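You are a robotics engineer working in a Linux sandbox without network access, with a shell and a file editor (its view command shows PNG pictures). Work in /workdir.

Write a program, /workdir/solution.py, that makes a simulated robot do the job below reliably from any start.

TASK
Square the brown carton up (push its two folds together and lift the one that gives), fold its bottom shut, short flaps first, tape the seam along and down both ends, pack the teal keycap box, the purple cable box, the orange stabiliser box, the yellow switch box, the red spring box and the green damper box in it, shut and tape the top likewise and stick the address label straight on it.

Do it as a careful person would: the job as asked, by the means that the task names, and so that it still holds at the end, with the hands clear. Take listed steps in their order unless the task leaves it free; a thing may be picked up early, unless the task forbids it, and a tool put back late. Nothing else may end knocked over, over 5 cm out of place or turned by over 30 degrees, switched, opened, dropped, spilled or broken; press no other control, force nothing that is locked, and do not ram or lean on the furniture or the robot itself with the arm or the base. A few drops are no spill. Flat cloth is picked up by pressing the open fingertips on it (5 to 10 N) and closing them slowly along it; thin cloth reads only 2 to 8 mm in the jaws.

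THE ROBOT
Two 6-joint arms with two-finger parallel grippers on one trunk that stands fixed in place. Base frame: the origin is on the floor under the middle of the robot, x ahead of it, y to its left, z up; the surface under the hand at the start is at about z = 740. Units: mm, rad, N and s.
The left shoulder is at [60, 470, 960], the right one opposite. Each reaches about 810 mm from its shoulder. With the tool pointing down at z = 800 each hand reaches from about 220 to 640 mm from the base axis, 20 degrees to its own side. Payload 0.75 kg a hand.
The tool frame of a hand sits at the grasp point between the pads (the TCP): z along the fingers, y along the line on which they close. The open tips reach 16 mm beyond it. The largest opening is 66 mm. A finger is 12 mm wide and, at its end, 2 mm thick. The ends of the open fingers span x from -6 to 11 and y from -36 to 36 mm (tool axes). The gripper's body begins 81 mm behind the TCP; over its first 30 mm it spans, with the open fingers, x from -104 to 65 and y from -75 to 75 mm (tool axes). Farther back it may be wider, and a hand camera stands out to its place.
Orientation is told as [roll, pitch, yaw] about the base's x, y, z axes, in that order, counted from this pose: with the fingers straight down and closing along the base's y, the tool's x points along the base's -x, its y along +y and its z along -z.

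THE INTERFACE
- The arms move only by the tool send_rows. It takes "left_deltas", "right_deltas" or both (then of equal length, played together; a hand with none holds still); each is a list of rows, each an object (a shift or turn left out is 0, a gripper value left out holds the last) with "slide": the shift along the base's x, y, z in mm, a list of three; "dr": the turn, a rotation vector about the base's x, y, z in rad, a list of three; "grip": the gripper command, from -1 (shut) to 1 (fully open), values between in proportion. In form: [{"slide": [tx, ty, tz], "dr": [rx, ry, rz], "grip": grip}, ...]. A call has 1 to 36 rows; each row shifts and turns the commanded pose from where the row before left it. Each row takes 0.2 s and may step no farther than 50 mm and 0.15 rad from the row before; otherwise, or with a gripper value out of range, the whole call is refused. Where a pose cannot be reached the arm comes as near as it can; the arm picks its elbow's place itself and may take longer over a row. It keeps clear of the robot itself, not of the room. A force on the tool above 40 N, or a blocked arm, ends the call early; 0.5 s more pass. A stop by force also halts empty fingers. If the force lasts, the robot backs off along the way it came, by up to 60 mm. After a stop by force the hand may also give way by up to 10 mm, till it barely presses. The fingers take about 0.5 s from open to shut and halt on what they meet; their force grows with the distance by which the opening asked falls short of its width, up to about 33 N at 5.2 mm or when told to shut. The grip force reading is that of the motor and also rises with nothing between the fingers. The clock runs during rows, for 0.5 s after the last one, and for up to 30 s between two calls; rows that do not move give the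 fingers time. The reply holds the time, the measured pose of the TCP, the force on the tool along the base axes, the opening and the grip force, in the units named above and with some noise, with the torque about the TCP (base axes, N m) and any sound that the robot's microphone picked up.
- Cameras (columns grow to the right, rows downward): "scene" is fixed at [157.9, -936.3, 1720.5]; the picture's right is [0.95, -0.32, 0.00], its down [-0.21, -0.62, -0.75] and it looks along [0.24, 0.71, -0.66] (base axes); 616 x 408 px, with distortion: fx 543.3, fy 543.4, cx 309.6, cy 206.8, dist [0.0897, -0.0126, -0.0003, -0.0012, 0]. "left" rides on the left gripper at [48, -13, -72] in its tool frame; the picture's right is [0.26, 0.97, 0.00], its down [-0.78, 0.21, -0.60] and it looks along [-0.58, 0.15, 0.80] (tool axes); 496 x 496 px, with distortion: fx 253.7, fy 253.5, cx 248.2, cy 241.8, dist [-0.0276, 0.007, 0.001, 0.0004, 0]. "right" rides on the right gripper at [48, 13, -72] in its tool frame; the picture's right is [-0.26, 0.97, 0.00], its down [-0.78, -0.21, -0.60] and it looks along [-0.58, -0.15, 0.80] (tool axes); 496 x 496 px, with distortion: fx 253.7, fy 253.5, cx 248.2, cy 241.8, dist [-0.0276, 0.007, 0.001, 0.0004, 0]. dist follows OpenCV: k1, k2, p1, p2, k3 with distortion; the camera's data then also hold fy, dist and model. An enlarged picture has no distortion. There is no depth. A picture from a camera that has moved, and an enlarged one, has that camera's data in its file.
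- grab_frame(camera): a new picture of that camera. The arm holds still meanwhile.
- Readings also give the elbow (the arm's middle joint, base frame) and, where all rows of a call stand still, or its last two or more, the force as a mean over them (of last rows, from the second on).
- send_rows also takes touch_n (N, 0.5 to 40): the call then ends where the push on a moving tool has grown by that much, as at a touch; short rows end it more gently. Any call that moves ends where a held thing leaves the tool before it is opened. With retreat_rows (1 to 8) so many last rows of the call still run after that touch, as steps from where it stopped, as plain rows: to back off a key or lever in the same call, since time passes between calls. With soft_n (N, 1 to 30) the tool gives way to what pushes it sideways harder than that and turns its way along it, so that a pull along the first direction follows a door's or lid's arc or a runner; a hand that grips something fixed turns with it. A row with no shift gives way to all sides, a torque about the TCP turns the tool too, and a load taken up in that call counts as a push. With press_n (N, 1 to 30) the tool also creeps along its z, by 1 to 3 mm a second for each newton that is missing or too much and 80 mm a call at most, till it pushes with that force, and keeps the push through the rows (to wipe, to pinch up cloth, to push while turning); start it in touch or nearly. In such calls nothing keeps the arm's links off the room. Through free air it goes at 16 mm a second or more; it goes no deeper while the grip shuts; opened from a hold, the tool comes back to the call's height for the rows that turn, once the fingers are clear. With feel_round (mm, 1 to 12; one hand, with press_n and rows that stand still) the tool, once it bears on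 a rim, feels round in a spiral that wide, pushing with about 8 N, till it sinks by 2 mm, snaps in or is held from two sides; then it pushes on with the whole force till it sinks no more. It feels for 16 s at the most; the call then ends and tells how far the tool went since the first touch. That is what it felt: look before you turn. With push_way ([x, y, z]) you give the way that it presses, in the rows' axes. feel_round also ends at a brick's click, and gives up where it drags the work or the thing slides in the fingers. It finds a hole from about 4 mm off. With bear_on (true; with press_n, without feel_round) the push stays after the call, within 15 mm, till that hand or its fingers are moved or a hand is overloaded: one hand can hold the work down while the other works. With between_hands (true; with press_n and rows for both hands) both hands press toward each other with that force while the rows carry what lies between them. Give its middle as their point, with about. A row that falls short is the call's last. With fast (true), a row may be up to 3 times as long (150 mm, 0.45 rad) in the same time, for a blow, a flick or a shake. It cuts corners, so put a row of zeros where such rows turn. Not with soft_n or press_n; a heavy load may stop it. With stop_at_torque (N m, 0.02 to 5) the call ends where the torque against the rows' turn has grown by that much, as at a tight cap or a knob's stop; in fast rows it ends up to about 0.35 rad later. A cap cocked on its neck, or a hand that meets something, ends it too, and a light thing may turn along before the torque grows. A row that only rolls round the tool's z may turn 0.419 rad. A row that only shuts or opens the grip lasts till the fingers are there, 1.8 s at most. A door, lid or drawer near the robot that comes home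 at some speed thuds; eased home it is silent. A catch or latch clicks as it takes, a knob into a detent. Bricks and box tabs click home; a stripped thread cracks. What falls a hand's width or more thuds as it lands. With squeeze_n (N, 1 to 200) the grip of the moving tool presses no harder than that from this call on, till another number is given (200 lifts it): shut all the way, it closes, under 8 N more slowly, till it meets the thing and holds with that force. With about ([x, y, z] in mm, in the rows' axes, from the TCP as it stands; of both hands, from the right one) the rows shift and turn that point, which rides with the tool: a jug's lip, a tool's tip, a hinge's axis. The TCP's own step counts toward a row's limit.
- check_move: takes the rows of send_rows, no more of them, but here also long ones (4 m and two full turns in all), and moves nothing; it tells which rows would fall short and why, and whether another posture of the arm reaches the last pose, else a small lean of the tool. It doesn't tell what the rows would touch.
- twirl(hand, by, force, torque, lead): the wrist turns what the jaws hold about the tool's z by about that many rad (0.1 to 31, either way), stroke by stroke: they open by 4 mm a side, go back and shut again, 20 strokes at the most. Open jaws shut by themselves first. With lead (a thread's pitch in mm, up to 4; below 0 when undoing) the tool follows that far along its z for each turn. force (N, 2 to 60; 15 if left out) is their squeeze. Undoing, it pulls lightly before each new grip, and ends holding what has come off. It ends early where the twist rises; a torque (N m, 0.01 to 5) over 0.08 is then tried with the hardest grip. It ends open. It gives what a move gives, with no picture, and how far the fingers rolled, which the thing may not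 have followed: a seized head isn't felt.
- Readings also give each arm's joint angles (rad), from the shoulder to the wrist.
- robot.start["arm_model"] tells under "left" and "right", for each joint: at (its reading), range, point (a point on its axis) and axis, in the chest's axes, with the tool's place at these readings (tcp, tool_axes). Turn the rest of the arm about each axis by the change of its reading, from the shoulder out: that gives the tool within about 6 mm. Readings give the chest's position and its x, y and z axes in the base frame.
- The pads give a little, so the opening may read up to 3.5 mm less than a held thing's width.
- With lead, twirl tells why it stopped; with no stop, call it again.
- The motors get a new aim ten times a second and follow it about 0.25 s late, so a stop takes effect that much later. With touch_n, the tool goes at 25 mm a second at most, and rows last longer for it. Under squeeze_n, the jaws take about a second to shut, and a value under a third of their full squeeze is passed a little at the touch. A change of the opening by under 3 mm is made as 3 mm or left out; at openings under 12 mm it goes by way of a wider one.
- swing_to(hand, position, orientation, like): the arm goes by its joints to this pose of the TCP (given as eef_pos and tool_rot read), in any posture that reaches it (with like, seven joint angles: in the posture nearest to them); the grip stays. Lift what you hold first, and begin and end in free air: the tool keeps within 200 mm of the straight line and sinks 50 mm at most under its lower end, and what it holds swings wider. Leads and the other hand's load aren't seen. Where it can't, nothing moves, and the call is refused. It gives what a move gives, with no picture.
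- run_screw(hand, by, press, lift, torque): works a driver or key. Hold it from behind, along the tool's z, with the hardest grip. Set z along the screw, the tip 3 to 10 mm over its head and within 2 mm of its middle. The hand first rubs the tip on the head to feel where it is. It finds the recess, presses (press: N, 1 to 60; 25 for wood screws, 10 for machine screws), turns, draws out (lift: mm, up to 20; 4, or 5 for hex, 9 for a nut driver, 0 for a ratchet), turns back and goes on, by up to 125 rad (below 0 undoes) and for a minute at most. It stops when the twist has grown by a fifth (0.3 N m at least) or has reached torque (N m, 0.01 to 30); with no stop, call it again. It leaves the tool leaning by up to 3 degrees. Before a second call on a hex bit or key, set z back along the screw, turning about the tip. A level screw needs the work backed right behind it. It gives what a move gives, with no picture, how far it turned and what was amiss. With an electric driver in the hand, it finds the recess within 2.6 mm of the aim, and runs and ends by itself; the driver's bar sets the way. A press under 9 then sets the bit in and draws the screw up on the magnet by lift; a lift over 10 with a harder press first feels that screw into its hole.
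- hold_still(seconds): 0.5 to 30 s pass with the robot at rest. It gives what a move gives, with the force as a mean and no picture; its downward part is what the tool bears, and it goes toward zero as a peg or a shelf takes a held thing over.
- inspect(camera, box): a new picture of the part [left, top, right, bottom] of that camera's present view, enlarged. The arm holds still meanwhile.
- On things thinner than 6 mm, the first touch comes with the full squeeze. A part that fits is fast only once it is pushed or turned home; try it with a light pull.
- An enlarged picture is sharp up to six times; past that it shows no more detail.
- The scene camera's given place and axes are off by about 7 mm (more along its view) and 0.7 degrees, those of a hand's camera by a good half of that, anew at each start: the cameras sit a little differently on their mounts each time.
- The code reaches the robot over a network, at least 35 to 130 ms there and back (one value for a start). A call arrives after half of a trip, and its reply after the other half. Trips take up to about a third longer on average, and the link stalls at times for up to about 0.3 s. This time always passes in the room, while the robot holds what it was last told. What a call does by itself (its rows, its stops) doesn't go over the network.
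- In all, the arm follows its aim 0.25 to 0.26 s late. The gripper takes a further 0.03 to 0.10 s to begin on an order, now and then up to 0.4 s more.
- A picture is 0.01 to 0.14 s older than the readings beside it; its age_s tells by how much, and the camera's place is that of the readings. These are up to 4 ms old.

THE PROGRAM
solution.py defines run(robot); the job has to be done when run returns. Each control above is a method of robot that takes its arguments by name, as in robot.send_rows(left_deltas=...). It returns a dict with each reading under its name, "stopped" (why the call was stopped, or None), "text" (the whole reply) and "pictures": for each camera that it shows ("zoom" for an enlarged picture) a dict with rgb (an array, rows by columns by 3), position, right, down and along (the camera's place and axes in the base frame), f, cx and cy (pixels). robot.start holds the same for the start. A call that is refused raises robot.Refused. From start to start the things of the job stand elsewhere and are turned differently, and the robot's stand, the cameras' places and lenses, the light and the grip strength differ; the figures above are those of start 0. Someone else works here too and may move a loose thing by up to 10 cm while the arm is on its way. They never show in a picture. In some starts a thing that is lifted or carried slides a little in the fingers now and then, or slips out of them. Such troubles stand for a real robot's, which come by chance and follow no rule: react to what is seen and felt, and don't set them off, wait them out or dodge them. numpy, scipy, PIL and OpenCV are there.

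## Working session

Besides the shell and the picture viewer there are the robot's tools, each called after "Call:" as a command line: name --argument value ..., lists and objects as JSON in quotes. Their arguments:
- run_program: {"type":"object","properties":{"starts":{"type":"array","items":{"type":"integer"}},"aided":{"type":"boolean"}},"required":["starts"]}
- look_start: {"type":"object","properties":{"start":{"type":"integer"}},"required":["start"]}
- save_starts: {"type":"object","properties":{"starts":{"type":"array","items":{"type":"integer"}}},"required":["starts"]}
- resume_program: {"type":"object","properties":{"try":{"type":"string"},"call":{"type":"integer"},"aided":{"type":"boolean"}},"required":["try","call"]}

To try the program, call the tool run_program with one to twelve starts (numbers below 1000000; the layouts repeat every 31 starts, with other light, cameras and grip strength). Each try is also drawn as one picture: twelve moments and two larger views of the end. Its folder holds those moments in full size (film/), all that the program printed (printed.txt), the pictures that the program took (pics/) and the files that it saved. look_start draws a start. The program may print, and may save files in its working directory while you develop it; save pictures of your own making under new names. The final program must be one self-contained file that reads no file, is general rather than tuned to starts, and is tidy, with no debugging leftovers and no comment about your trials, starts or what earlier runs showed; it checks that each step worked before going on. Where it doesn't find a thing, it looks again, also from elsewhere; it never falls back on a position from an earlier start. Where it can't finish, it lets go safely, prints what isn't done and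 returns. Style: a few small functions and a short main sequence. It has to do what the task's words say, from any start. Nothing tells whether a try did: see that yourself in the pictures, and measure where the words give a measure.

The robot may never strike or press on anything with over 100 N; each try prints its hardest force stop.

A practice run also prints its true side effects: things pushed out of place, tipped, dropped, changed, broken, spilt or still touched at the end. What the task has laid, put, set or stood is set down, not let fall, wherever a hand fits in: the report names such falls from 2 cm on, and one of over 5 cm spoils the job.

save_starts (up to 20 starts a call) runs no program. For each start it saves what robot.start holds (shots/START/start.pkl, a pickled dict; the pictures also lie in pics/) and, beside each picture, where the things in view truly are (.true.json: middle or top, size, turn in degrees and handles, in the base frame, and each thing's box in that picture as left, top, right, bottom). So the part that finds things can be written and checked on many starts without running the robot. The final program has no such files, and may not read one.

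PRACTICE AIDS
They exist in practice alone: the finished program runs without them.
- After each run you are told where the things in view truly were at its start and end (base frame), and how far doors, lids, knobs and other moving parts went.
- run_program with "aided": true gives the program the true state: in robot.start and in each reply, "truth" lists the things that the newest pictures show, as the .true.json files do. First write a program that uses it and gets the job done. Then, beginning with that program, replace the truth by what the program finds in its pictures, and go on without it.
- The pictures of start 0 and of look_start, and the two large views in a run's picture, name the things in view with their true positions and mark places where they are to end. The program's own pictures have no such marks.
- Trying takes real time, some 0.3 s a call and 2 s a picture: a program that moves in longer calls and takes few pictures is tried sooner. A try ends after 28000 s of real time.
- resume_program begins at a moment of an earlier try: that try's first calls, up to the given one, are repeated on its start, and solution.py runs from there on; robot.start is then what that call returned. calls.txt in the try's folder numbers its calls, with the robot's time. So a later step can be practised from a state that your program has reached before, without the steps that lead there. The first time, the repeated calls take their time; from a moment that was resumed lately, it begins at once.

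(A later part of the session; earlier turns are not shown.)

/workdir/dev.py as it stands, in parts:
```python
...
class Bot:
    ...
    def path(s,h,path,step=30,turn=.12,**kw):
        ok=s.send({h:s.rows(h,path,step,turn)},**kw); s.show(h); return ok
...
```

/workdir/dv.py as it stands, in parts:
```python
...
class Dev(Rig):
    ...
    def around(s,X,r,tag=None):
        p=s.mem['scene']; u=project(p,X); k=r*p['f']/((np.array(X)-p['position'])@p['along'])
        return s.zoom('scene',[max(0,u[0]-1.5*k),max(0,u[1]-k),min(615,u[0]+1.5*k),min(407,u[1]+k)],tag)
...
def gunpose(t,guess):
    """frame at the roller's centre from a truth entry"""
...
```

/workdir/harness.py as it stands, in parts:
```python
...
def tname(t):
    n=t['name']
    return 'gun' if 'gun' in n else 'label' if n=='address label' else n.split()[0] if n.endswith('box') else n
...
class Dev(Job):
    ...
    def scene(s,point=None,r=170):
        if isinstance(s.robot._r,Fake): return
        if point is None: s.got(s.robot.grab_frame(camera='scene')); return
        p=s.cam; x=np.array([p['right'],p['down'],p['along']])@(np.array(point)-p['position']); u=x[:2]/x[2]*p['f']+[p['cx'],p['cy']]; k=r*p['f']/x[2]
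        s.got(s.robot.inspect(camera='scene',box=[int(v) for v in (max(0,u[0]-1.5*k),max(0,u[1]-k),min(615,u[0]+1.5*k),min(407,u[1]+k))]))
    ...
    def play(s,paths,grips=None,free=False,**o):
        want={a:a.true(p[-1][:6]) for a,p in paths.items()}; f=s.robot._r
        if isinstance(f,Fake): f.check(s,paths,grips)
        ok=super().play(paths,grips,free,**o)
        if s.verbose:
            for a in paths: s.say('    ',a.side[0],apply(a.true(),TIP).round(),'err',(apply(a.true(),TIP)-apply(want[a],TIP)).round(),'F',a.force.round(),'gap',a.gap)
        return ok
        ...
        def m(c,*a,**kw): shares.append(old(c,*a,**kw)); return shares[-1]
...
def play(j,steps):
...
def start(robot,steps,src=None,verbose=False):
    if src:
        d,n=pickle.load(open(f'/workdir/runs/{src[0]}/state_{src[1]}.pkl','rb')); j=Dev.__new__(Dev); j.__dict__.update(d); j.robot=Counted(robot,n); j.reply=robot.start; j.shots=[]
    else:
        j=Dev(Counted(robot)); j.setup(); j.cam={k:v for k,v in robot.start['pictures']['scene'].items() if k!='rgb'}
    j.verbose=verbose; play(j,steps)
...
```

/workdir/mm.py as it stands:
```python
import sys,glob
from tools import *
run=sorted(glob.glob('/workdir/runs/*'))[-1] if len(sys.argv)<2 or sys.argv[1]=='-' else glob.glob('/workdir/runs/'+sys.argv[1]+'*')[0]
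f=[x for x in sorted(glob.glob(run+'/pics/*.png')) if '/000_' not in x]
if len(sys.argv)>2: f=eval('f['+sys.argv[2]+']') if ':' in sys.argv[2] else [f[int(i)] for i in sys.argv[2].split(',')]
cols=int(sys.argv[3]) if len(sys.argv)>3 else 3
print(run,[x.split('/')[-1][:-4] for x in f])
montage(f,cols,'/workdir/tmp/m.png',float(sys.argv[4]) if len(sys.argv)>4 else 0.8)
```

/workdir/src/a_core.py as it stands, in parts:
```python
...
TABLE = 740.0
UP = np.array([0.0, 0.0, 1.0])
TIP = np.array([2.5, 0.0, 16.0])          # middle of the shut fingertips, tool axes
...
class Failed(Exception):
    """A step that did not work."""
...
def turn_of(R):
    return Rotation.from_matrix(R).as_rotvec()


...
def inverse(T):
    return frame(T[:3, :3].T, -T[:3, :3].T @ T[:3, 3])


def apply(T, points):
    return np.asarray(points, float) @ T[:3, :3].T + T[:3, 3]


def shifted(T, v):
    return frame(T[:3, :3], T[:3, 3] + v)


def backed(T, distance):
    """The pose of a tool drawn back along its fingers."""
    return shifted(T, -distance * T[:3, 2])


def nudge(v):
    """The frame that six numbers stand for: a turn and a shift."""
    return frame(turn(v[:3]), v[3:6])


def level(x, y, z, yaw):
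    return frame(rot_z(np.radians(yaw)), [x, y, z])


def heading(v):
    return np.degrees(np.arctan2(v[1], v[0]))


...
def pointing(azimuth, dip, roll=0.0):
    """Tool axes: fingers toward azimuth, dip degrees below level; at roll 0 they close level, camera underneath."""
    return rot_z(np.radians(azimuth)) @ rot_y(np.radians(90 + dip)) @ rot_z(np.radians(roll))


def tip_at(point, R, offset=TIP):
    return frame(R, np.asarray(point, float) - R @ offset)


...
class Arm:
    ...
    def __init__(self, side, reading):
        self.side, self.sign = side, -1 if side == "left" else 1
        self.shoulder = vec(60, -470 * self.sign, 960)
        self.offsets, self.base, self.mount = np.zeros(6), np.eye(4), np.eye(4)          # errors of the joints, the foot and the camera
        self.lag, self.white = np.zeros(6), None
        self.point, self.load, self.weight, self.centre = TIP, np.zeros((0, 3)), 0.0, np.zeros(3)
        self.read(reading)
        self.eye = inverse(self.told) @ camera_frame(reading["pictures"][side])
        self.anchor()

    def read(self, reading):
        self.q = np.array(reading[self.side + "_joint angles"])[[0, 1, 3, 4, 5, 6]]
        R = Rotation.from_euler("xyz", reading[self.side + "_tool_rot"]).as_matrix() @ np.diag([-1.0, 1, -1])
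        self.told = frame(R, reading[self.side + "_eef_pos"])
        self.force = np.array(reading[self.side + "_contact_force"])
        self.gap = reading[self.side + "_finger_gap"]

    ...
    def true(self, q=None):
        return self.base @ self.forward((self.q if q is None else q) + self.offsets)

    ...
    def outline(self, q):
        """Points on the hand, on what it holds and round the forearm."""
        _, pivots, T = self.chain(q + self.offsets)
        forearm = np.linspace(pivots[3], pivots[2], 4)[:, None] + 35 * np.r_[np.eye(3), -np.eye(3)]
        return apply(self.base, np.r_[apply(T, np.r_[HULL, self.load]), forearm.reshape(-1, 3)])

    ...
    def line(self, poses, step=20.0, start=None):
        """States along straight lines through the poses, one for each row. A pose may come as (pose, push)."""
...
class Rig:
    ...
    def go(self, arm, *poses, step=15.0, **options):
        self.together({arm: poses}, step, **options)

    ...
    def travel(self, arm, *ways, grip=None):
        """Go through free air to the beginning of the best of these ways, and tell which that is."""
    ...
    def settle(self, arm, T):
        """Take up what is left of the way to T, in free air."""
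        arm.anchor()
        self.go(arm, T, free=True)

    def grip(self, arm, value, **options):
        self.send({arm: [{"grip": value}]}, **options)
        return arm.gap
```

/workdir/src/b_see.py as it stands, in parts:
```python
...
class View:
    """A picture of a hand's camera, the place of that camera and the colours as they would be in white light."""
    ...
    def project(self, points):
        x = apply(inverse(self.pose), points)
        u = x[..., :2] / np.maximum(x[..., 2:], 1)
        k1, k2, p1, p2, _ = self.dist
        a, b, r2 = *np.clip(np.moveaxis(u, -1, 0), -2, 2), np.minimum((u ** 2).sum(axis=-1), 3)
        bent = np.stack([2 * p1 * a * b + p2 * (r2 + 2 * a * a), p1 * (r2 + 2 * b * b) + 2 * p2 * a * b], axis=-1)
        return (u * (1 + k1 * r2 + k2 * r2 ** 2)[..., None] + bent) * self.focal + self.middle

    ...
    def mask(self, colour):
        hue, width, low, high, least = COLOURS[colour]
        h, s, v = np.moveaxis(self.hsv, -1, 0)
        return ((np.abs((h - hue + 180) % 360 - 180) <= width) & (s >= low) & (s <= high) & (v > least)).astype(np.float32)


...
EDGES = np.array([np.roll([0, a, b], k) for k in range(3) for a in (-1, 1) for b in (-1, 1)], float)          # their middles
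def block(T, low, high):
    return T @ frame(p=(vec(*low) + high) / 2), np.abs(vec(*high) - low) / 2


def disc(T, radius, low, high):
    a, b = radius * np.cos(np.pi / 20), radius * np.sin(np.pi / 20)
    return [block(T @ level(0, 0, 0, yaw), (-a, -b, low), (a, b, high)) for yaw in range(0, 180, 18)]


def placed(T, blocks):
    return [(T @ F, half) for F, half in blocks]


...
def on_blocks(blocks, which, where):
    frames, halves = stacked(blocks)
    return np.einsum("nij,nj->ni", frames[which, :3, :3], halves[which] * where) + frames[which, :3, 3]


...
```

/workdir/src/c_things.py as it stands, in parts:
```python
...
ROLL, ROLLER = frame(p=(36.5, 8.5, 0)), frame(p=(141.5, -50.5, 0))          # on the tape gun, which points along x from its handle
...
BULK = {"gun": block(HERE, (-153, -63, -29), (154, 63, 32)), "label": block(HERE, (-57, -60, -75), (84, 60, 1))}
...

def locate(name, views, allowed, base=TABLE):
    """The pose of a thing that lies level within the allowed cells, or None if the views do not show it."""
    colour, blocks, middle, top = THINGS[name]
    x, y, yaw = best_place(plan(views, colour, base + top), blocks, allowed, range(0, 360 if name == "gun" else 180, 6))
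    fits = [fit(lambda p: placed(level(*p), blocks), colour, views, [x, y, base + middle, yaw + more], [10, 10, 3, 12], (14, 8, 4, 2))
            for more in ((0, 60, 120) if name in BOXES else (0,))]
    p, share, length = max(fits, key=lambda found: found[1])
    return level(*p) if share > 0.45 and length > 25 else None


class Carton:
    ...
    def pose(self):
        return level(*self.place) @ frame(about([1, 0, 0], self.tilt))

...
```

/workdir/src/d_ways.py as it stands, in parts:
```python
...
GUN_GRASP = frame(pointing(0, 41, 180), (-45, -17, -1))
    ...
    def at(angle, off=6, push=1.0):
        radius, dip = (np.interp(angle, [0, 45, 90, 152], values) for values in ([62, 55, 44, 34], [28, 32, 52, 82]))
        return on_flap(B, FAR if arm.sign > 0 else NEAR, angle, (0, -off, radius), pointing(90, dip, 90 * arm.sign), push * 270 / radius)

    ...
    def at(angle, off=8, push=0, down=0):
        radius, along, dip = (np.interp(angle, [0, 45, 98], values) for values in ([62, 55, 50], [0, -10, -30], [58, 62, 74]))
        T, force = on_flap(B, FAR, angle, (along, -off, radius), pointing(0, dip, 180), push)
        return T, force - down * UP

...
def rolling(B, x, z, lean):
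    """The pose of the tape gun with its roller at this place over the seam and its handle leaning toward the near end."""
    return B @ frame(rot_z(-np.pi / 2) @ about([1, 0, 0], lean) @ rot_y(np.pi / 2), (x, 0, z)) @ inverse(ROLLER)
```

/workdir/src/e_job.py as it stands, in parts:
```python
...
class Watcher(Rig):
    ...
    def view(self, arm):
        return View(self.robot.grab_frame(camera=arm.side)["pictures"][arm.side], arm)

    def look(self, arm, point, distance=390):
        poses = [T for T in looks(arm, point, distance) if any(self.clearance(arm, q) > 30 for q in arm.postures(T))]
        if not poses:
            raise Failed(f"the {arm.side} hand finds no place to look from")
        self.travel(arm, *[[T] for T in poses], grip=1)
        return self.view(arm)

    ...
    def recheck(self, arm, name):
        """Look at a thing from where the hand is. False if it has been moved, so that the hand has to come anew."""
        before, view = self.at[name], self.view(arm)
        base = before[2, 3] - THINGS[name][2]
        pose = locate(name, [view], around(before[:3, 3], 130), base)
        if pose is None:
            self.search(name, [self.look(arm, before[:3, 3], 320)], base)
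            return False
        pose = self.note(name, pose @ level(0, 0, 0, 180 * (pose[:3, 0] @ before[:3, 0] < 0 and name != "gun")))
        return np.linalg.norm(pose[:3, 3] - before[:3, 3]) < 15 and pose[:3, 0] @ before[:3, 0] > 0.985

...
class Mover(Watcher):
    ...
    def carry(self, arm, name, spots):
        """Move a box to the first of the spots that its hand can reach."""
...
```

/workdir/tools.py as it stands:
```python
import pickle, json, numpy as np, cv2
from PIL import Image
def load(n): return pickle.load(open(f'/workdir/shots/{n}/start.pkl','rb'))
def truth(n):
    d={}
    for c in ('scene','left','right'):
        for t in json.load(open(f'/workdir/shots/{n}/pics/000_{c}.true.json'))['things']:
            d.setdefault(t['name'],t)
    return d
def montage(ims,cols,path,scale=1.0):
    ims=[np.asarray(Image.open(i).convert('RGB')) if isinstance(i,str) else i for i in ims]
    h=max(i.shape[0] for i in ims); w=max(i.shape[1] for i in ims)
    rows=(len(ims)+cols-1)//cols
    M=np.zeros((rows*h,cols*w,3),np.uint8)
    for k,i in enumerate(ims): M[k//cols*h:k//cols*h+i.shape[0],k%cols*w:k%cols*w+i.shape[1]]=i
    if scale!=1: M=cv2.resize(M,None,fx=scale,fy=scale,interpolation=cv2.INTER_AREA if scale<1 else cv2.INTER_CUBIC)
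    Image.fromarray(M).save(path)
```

```bash
cd /workdir; sed -n '/def gunpose/,/^def [a-z]*(/p' dv.py | head -30; python3 - <<'E'
p='src/c_things.py'; s=open(p).read()
s=s.replace('''def locate(name, views, allowed, base=TABLE):''','''def locate(name, views, allowed, base=TABLE, yaws=range(0, 360, 6)):''')
s=s.replace('''range(0, 360 if name == "gun" else 180, 6))''','''yaws)''')
open(p,'w').write(s)
p='src/e_job.py'; s=open(p).read()
s=s.replace('''        pose = locate(name, [view], around(before[:3, 3], 130), base)
''','''        pose = locate(name, [view], around(before[:3, 3], 130), base, heading(before[:3, 0]) + np.arange(-42, 43, 6))
''')
s+='''
    def take_gun(self):
        right = self.right
        for _ in range(5):
            T = self.at["gun"] @ GUN_GRASP
            self.travel(right, [backed(T, 100), T, shifted(T, 120 * UP)], grip=1)
            if not self.recheck(right, "gun"):
                continue
            T = self.at["gun"] @ GUN_GRASP
            self.settle(right, backed(T, 55))
            self.go(right, T, step=10)
            if 17 < self.grip(right, -1) < 26:
                self.hold_gun(GUN_GRASP)
                self.play({right: right.line([shifted(T, 120 * UP)], 10)}, free=True)
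                if right.gap > 17:
                    del self.obstacles["gun"]
                    return
            self.grip(right, 1)
            right.carry()
            self.go(right, backed(right.true(), 90), free=True)
        raise Failed("could not take the tape gun")

    def hold_gun(self, hold):
        self.hold, (middle, half) = hold, BULK["gun"]
        self.right.carry(apply(inverse(hold) @ middle, EDGES * half), 4.4, *apply(inverse(hold), [[20, 0, 0], ROLLER[:3, 3]]))
'''
open(p,'w').write(s)
p='src/a_core.py'; s=open(p).read()
s=s.replace('''        self.point, self.load, self.weight, self.centre = TIP, np.zeros((0, 3)), 0.0, np.zeros(3)
''','''        self.carry()
''')
s=s.replace('''    def read(self, reading):''','''    def carry(self, load=np.zeros((0, 3)), weight=0.0, centre=TIP, point=TIP):
        """Note what the hand holds: points on it, its weight and where that acts, and the point that it pushes with."""
        self.load, self.weight, self.centre, self.point = load, weight, centre, point

    def read(self, reading):''')
open(p,'w').write(s)
E
cat > solution.py <<'E'
import sys; sys.path.insert(0,'/workdir')
from harness import *
def show(j):
    R,L=j.right,j.left; B=j.carton.pose(); j.view(R); j.scene(R.true()[:3,3])
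    way=[rolling(B,*p)@j.hold for p in ((165,130,30),(160,40,15),(155,5,5),(115,65,15),(0,65,15),(-105,63,45),(-136,42,55),(-130,-10,55),(-130,-10,30))]
    j.travel(R,way); j.view(R); j.scene(R.true()[:3,3])
    c=apply(R.true()@inverse(j.hold),[0,0,0]); j.look(L,c,330)
    j.travel(L,[B@tip_at((-70,0,140),pointing(0,45,180)),B@tip_at((-70,0,53),pointing(0,45,180))],grip=1); j.view(L)
def run(robot):
    start(robot,['take_gun',show],('070_start0','shut_bottom'),True)
E
```

```text
def gunpose(t,guess):
    """frame at the roller's centre from a truth entry"""
    def res(v):
        Q=turn(v)@guess
        return np.r_[Q@[-93.4,-17,0]-(np.array(t['handles'][0])-t['centre']),
                     (np.degrees(np.arccos(abs(Q[2,2])))-min(t['tilt'],180-t['tilt']))*1.5,
                     1.5*np.hypot(*Q[:2,0])*((np.degrees(np.arctan2(Q[1,0],Q[0,0]))-t['yaw']+180)%360-180),v*3]
    Q=turn(least_squares(res,np.zeros(3)).x)@guess
    return frame(Q,np.array(t['centre'])+Q@GUN_C)
def gun_axes(az,a):
    """gun upright, drawn toward azimuth az, handle leaning a degrees that way"""
    return rot_z(D(az+90))@about([1,0,0],a)@rot_y(D(90))
H60=pointing(0,90).T@rot_y(D(60))
def gun_now(b,arm,show=True):
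    t=b.thing('blue tape gun')
    if not t: return None
    G=gunpose(t,arm.true()[:3,:3]@H60); H=inverse(arm.true())@G
    if show: print('   roller',G[:3,3].round(0),'in tool',H[:3,3].round(0),np.degrees(turn_of(H[:3,:3]@H60.T)).round(0))
    return H

def cartonpose(truth,guess=None):
```

Call:
resume_program --try "runs/070_start0" --call 111 --aided true

```text
start 0: the program ran to its end; ended at 289 s after 12 calls; force stops 0; side effects: post gun is still touched; picture: runs/071_start0/film.png
truly, at the start (base frame, mm): brown carton middle [476.0, 90.0, 742.0], turned -90.0 degrees; teal keycap box middle [350.0, 297.0, 758.0], turned -171.0 degrees; brown carton inside top [434.0, 90.0, 823.0], turned -90.0 degrees; purple cable box middle [675.0, 276.0, 758.0], turned -111.0 degrees; orange stabiliser box middle [565.0, 276.0, 758.0], turned -35.0 degrees; yellow switch box middle [327.0, 436.0, 758.0], turned 48.0 degrees; red spring box middle [566.0, 486.0, 758.0], turned 163.0 degrees; green damper box middle [657.0, 169.0, 758.0], turned -115.0 degrees; address label middle [561.0, -400.0, 815.0], turned -90.0 degrees; brown carton back bottom flap middle [387.0, -70.0, 751.0], turned to 0.0 degrees (shut 90.0, open 0.0); brown carton front bottom flap middle [387.0, 90.0, 742.0], turned to 0.0 degrees (shut 90.0, open 0.0); brown carton left bottom flap middle [391.0, 125.0, 748.0], turned to 0.0 degrees (shut 90.0, open 0.0); brown carton right bottom flap middle [391.0, -105.0, 745.0], turned to -0.0 degrees (shut 90.0, open 0.0); brown carton back wall middle [476.0, -70.0, 751.0], turned to 178.0 degrees (shut 90.0, open 0.0); brown carton left wall middle [476.0, 125.0, 748.0], turned to 2.0 degrees (shut 90.0, open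 0.0); brown carton right wall middle [476.0, -105.0, 745.0], turned to 2.0 degrees (shut 90.0, open 0.0)
truly, at the end (base frame, mm): brown carton middle [354.0, -94.0, 869.0], turned -21.0 degrees; teal keycap box middle [394.0, 474.0, 758.0], turned 90.0 degrees; brown carton inside top [383.0, -18.0, 911.0], turned -21.0 degrees; purple cable box middle [675.0, 276.0, 758.0], turned -111.0 degrees; orange stabiliser box middle [565.0, 276.0, 758.0], turned -35.0 degrees; red spring box middle [566.0, 486.0, 758.0], turned 163.0 degrees; green damper box middle [657.0, 169.0, 758.0], turned -115.0 degrees; address label middle [561.0, -400.0, 815.0], turned -90.0 degrees; blue tape gun middle [513.0, -68.0, 1142.0], turned -14.0 degrees; brown carton back bottom flap middle [407.0, 26.0, 942.0], turned to 51.7 degrees (shut 90.0, open 0.0); brown carton left bottom flap middle [315.0, 7.0, 914.0], turned to 89.3 degrees (shut 90.0, open 0.0); brown carton front bottom flap middle [365.0, -65.0, 942.0], turned to 51.7 degrees (shut 90.0, open 0.0); brown carton right bottom flap middle [458.0, -46.0, 914.0], turned to 89.1 degrees (shut 90.0, open 0.0); brown carton left wall middle [277.0, 23.0, 869.0], turned to 87.6 degrees (shut 90.0, open 0.0); brown carton back wall middle [419.0, 56.0, 869.0], turned to 92.4 degrees (shut 90.0, open 0.0); brown carton right wall middle [495.0, -62.0, 869.0], turned to 87.6 degrees (shut 90.0, open 0.0)
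truly, parts that move: brown carton back bottom flap turns from 90 (shut) to 0 (open) degrees: 0 at the start, -2.1 to 90.3 on the way, 51.7 at the end; brown carton front bottom flap turns from 90 (shut) to 0 (open) degrees: 0 at the start, 0 to 90.3 on the way, 51.7 at the end; brown carton left bottom flap turns from 90 (shut) to 0 (open) degrees: 0 at the start, 0 to 148.6 on the way, 89.3 at the end; brown carton right bottom flap turns from 90 (shut) to 0 (open) degrees: -0 at the start, -0 to 149.3 on the way, 89.1 at the end; brown carton back wall turns from 90 (shut) to 0 (open) degrees: 178 at the start, 89.3 to 178 on the way, 92.4 at the end; brown carton left wall turns from 90 (shut) to 0 (open) degrees: 2 at the start, 2 to 90.7 on the way, 87.6 at the end; brown carton right wall turns from 90 (shut) to 0 (open) degrees: 2 at the start, 2 to 90.7 on the way, 87.6 at the end; brown carton back top flap turns from 90 (shut) to 0 (open) degrees: 0 at the start, 0 to 0.3 on the way, 0.3 at the end
  275      r [ 396. -309.  825.] err [1. 0. 1.] F [1. 2. 3.] gap 66.0
  275   note gun [ 497. -274.  767.] err [ 1.7 -2.5 -2. ] -0.0
  277      r [ 427. -304.  793.] err [-1. -1. -1.] F [-4. -2.  5.] gap 66.0
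  279      r [ 469. -295.  758.] err [-0.  1.  0.] F [-4. -2.  5.] gap 66.0
  284      r [ 469. -294.  879.] err [0. 1. 1.] F [  0.   2. -10.] gap 21.6
  284 == take_gun done at call 118
  289      r [ 489.  -50. 1161.] err [-2.  1. -5.] F [ -9.  -9. -11.] gap 21.6
  289 FAILED Failed('the left hand finds no place to look from') look:25 < show:7 < play:143
```

```bash
cd /workdir; python3 mm.py - 0: 3 0.8
```

```text
/workdir/runs/071_start0 ['149_right', '152_right', '158_right', '159_zoom', '161_right', '162_zoom']
```

View /workdir/tmp/m.png

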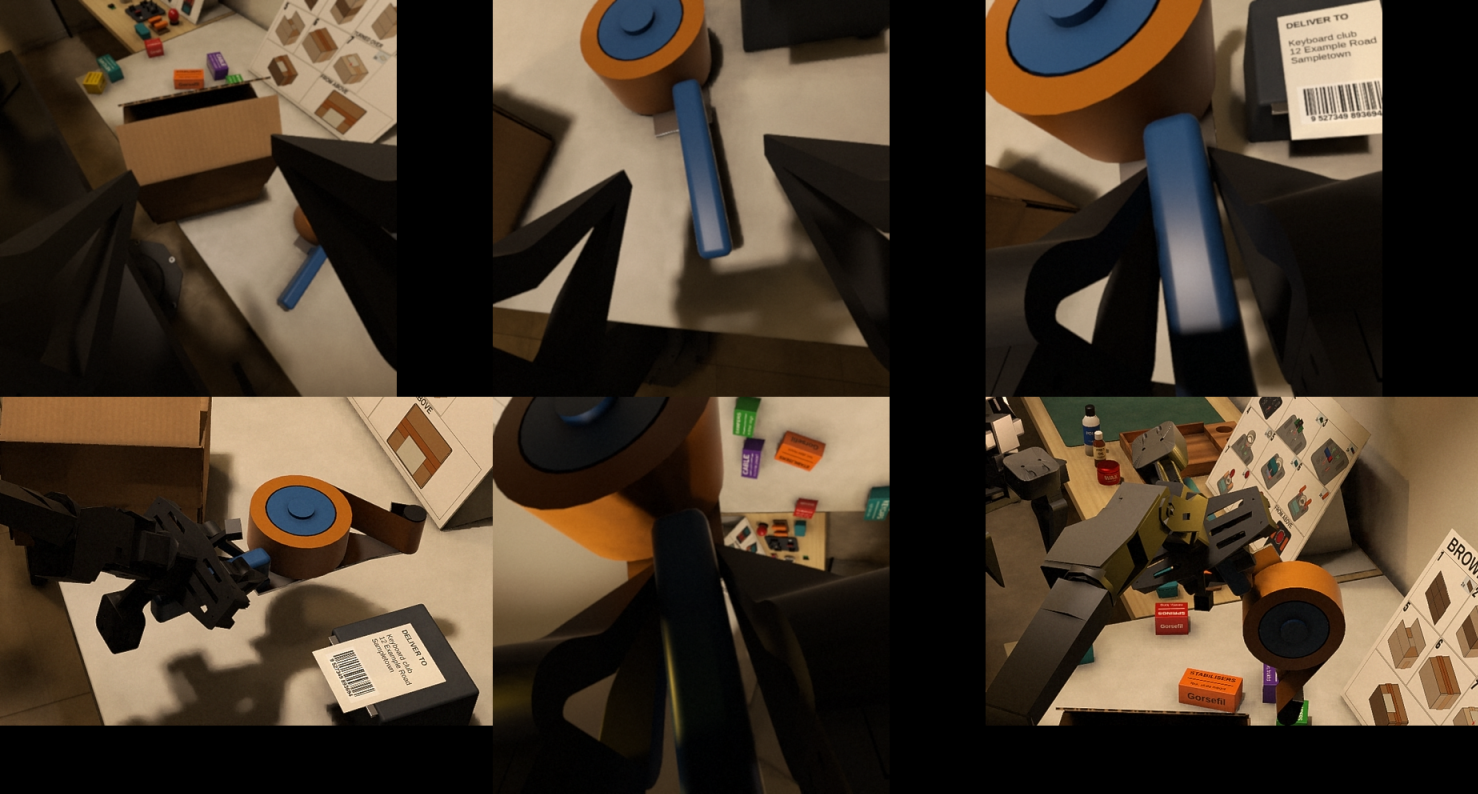

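```bash
cd /workdir; cat > tmp/ld.py <<'E'
import sys; sys.path.insert(0,'/workdir')
from harness import *
import tools,dv
def job(run,tag):
    d,n=pickle.load(open(f'/workdir/runs/{run}/state_{tag}.pkl','rb')); j=Dev.__new__(Dev); j.__dict__.update(d); return j
def views(run,j):
    out=[]
    for s in pickle.load(open(f'/workdir/runs/{run}/shots.pkl','rb')):
        a=j.left if s['side']=='left' else j.right; a.q=s['q']; v=View({**s['pic'],'rgb':cv2.imdecode(s['pic']['rgb'],1)},a); v.s=s; v.truth={tname(t):t for t in s['truth'] or []}; out.append(v)
    return out
def draw(v,blocks,col=(0,255,0),im=None,gain=1.):
    im=np.clip(255*(v.rgb*gain/255)**.7,0,255).astype(np.uint8) if im is None else im
    w,wh,o=outline(blocks,v)
    if len(w):
        for p in v.project(on_blocks(blocks,w,wh)): cv2.circle(im,(int(round(p[0])),int(round(p[1]))),0,col,1)
    return im
def guntruth(t,G): return dv.gunpose(t,G[:3,:3])@inverse(ROLLER)
E
cat > tmp/s4.py <<'E'
from ld import *
j=job('071_start0','take_gun'); V=views('071_start0',j); ims=[]; blocks=THINGS['gun'][1]
for v in V[1:]:
    tool=j.right.true(v.q); G0=tool@inverse(GUN_GRASP); Gt=guntruth(v.truth['gun'],G0)
    H=inverse(Gt)@tool; print('true hold',H[:3,3],np.degrees(turn_of(H[:3,:3]@GUN_GRASP[:3,:3].T)),'roller err',apply(inverse(Gt)@G0,ROLLER[:3,3])-ROLLER[:3,3])
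    shape=lambda x: placed(tool@nudge(x)@inverse(GUN_GRASP),blocks)
    x,share,n=fit(shape,'blue',[v],np.zeros(6),[.01,.1,.01,8,1,8],(24,14,8,4,2)); G=tool@nudge(x)@inverse(GUN_GRASP); H=inverse(G)@tool
    print('  fit',H[:3,3],np.degrees(turn_of(H[:3,:3]@GUN_GRASP[:3,:3].T)),share,n,'roller err',apply(inverse(Gt)@G,ROLLER[:3,3])-ROLLER[:3,3])
    ims+=[draw(v,shape(x),im=draw(v,shape(np.zeros(6)),(255,0,0))),np.dstack([v.mask('blue'),v.dark,v.dark*0]).astype(np.uint8)*255]
tools.montage(ims,4,'/workdir/tmp/m.png',.8)
E
cd tmp; python3 s4.py
```

```text
true hold [-43.73 -19.27  -1.75] [ 0.31 -2.65 -0.22] roller err [ 0.89 -3.02  7.68]
  fit [-41.88 -15.74  -2.87] [ 0.28 -4.21 -0.32] 0.776595744680851 73 roller err [-1.78 -3.2  -3.91]
true hold [-44.92 -14.93  -3.55] [ 9.74 -2.68 -0.26] roller err [-0.19  0.79  0.38]
  fit [-41.66 -17.31  -9.79] [ 0.01 -3.91  0.09] 0.04 2 roller err [-3.16  1.45 -3.4 ]
```

View /workdir/tmp/m.png

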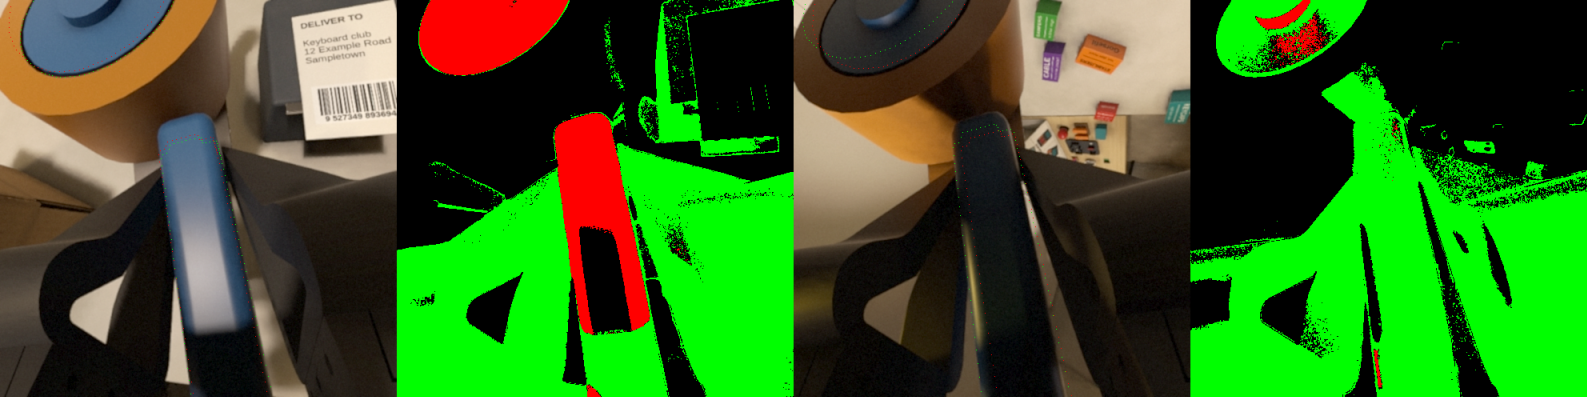

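```bash
cd /workdir/tmp; cat > s5.py <<'E'
from ld import *
j=job('071_start0','take_gun'); V=views('071_start0',j); ims=[]
for v in V[1:]:
    for n,(x,y) in dict(hub=(90,60),hub2=(160,50),face=(80,115),face2=(225,40),side=(230,120),handle=(245,200)).items(): print(n,v.rgb[y-3:y+4,x-3:x+4].mean((0,1)),np.median(v.hsv[y-3:y+4,x-3:x+4].reshape(-1,3),0).round(2).tolist(),end=' | ')
    print()
    h,s,val=np.moveaxis(v.hsv,-1,0); m=(np.abs((h-27+180)%360-180)<14)&(s>.45)
    ims+=[np.dstack([m]*3).astype(np.uint8)*255]
v=V[0]; G=j.at['gun']; ims.append(draw(v,placed(G,THINGS['gun'][1])+disc(G@ROLL,54,-24,27)))
tools.montage(ims,3,'/workdir/tmp/m.png',1)
E
python3 s5.py
```

```text
hub [ 49.61  79.02 110.  ] [217.07000732421875, 0.6899999976158142, 0.8999999761581421] | hub2 [ 46.69  76.53 107.47] [217.0, 0.699999988079071, 0.8799999952316284] | face [173.92  93.37  18.96] [32.7400016784668, 0.8399999737739563, 1.0] | face2 [170.1   90.2   19.55] [31.979999542236328, 0.8399999737739563, 0.9700000286102295] | side [32.69 19.    9.39] [26.59000015258789, 0.5799999833106995, 0.1899999976158142] | handle [ 54.27  78.9  107.31] [218.19000244140625, 0.6499999761581421, 0.8799999952316284] | 
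hub [17.78 17.59 17.35] [219.55999755859375, 0.27000001072883606, 0.15000000596046448] | hub2 [15.53 16.29 16.96] [218.52000427246094, 0.3499999940395355, 0.15000000596046448] | face [35.45 15.35  3.94] [23.780000686645508, 0.8399999737739563, 0.20999999344348907] | face2 [40.2  22.76 10.9 ] [25.760000228881836, 0.6100000143051147, 0.23999999463558197] | side [16.16  5.86  1.49] [19.049999237060547, 0.8999999761581421, 0.10000000149011612] | handle [ 8.22 10.31 11.78] [217.11000061035156, 0.5099999904632568, 0.10000000149011612] | 
```

View /workdir/tmp/m.png

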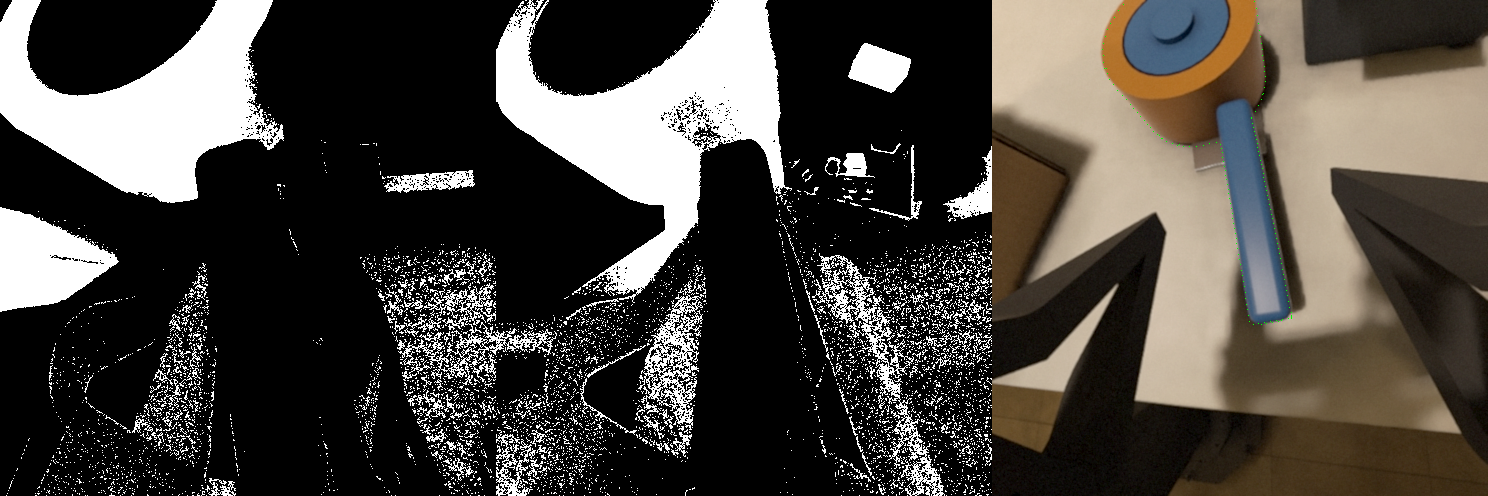

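```bash
cd /workdir/tmp; cat > s6.py <<'E'
from ld import *
j=job('071_start0','take_gun'); V=views('071_start0',j); S=views('066_start0',j)[:14]; ims=[]
def shape(p):
    x0,x1,h,r,z,y=p[4:]
    return placed(level(*p[:4]),[block(HERE,(x0,y-11,-h+5),(x1,y+11,h-5)),block(HERE,(x0,y-6,-h),(x1,y+6,h))]+disc(ROLL,r,z-2,z))
G=j.at['gun']
for W in ([V[0]],S,S+[V[0]]*3):
    p,sh,n=fit(shape,'blue',W,[*G[:3,3],heading(G[:3,0]),-153,-29,14,36,29,-17],[3,3,2,2,5,5,2,1,2,2],(6,4,2,2)); print(p,sh,n)
COLOURS['cool']=(205,150,0,1,0)
for x1 in (-29,-26,-23):
  for v in V[1:]:
    tool=j.right.true(v.q); v.dark=v.dark*False
    blocks=[block(HERE,(-60,-28,-9),(x1,-6,9)),block(HERE,(-60,-23,-14),(x1,-11,14))]+disc(ROLL,37,27,29)
    sp=lambda x: placed(tool@nudge(x)@inverse(GUN_GRASP),blocks)
    x,share,n=fit(sp,'cool',[v],np.zeros(6),[.02,.1,.02,8,2,8],(30,20,10,5,3)); H=GUN_GRASP@inverse(nudge(x))
    print(x1,'  fit',H[:3,3],np.degrees(turn_of(H[:3,:3]@GUN_GRASP[:3,:3].T)),share,n,apply(nudge(x)@inverse(GUN_GRASP),ROLLER[:3,3]))
    if x1==-26: ims.append(draw(v,sp(x),gain=1.5))
tools.montage(ims,3,'/workdir/tmp/m.png',1)
E
python3 s6.py
```

```text
[ 496.67 -272.68  765.68    9.6  -153.53  -30.18   10.44   36.56   30.61  -17.99] 0.9090909090909091 120
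[ 496.91 -273.22  768.23   10.31 -152.67  -22.4    18.44   37.57   28.16  -17.82] 0.8864265927977839 320
[ 497.53 -273.13  766.49   10.07 -153.85  -21.7    15.63   37.11   29.54  -17.36] 0.7866492146596858 601
-29   fit [-40.78 -15.24  -4.49] [ 1.66 -4.08  0.94] 0.527027027027027 78 [113.53  38.28 141.91]
-29   fit [-46.6  -19.05  -2.66] [ 1.02 -5.51 -0.84] 0.5531914893617021 78 [112.07  28.81 151.63]
-26   fit [-40.78 -15.25  -4.5 ] [ 1.66 -4.12  0.94] 0.5562913907284768 84 [113.45  38.28 141.95]
-26   fit [-46.39 -19.11  -2.43] [ 0.84 -5.01 -0.74] 0.5384615384615384 77 [112.97  29.04 150.63]
-23   fit [-40.99 -15.33  -4.41] [ 1.49 -4.3   0.76] 0.5548387096774193 86 [113.03  37.63 142.71]
-23   fit [-46.43 -19.05  -2.77] [ 1.02 -5.53 -0.79] 0.5540540540540541 82 [111.98  28.96 151.44]
```

View /workdir/tmp/m.png

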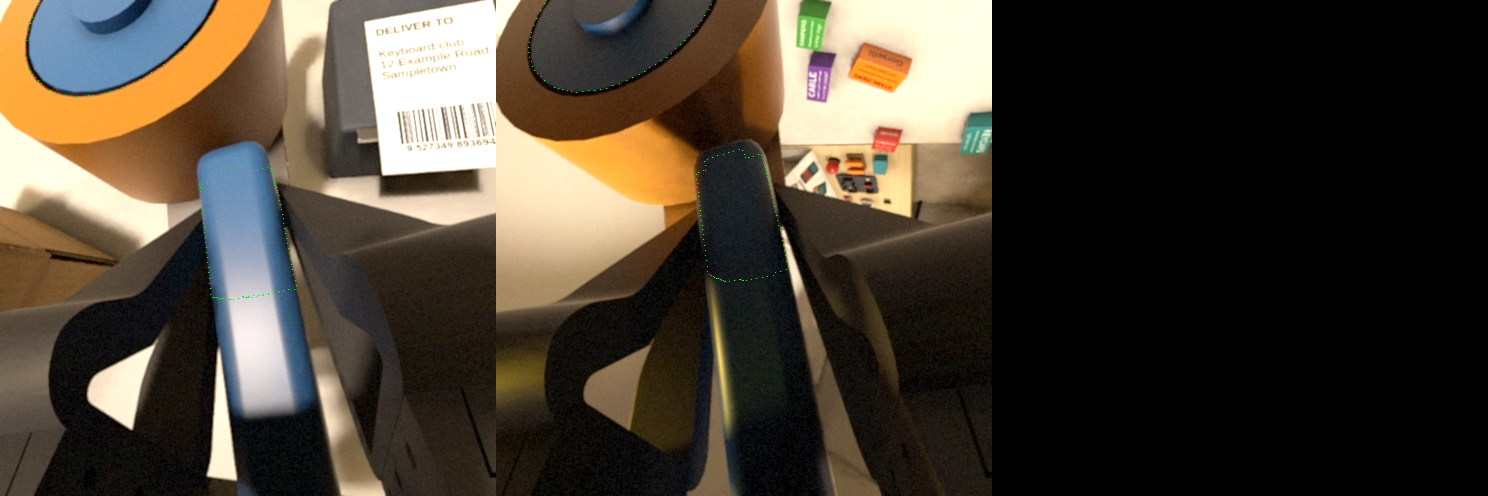

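```bash
cd /workdir/tmp; cat > s6.py <<'E'
from ld import *
j=job('071_start0','take_gun'); V=views('071_start0',j); ims=[]
COLOURS['cool']=(205,150,0,1,0)
for x1,h in ((-24,15),(-21.5,16),(-19,16)):
  for v in V[1:]:
    tool=v.pose@inverse(j.right.eye@j.right.mount); v.dark=v.dark*False; print((inverse(j.right.true(v.q))@tool)[:3,3],end='')
    blocks=[block(HERE,(-153,-28,5-h),(x1,-6,h-5)),block(HERE,(-153,-23,-h),(x1,-11,h))]+disc(ROLL,37,27,29)
    sp=lambda x: placed(tool@nudge(x)@inverse(GUN_GRASP),blocks)
    x,share,n=fit(sp,'cool',[v],np.zeros(6),[.02,.1,.02,8,2,8],(30,20,10,5,3)); H=GUN_GRASP@inverse(nudge(x))
    print(x1,'  fit',H[:3,3],np.degrees(turn_of(H[:3,:3]@GUN_GRASP[:3,:3].T)),round(share,2),n,apply(inverse(guntruth(v.truth['gun'],tool@inverse(H)))@tool@inverse(H),ROLLER[:3,3])-ROLLER[:3,3])
    if x1==-21.5: ims.append(draw(v,sp(x),gain=1.5))
tools.montage(ims,3,'/workdir/tmp/m.png',1)
E
python3 s6.py
```

```text
[0.89 2.26 0.97]-24   fit [-42.52 -17.85  -1.67] [ 1.27 -2.53  0.09] 0.64 85 [-0.23 -5.44  0.08]
[ 0.91 -1.17 -0.22]-24   fit [-45.89 -18.02  -1.46] [ 1.26 -4.58 -0.43] 0.66 88 [ 1.61  5.04 -1.76]
[0.89 2.26 0.97]-21.5   fit [-42.9  -17.95  -1.38] [ 1.17 -2.53 -0.12] 0.78 105 [ 0.27 -4.7  -0.28]
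[ 0.91 -1.17 -0.22]-21.5   fit [-44.44 -17.59  -1.06] [ 0.81 -4.02  0.14] 0.53 71 [-0.15  2.82 -0.56]
[0.89 2.26 0.97]-19   fit [-43.3  -18.06  -1.13] [ 0.98 -2.63 -0.27] 0.7 95 [ 0.77 -4.08 -0.97]
[ 0.91 -1.17 -0.22]-19   fit [-44.11 -17.56  -1.32] [ 0.86 -4.08  0.2 ] 0.56 75 [-0.52  2.61 -0.47]
```

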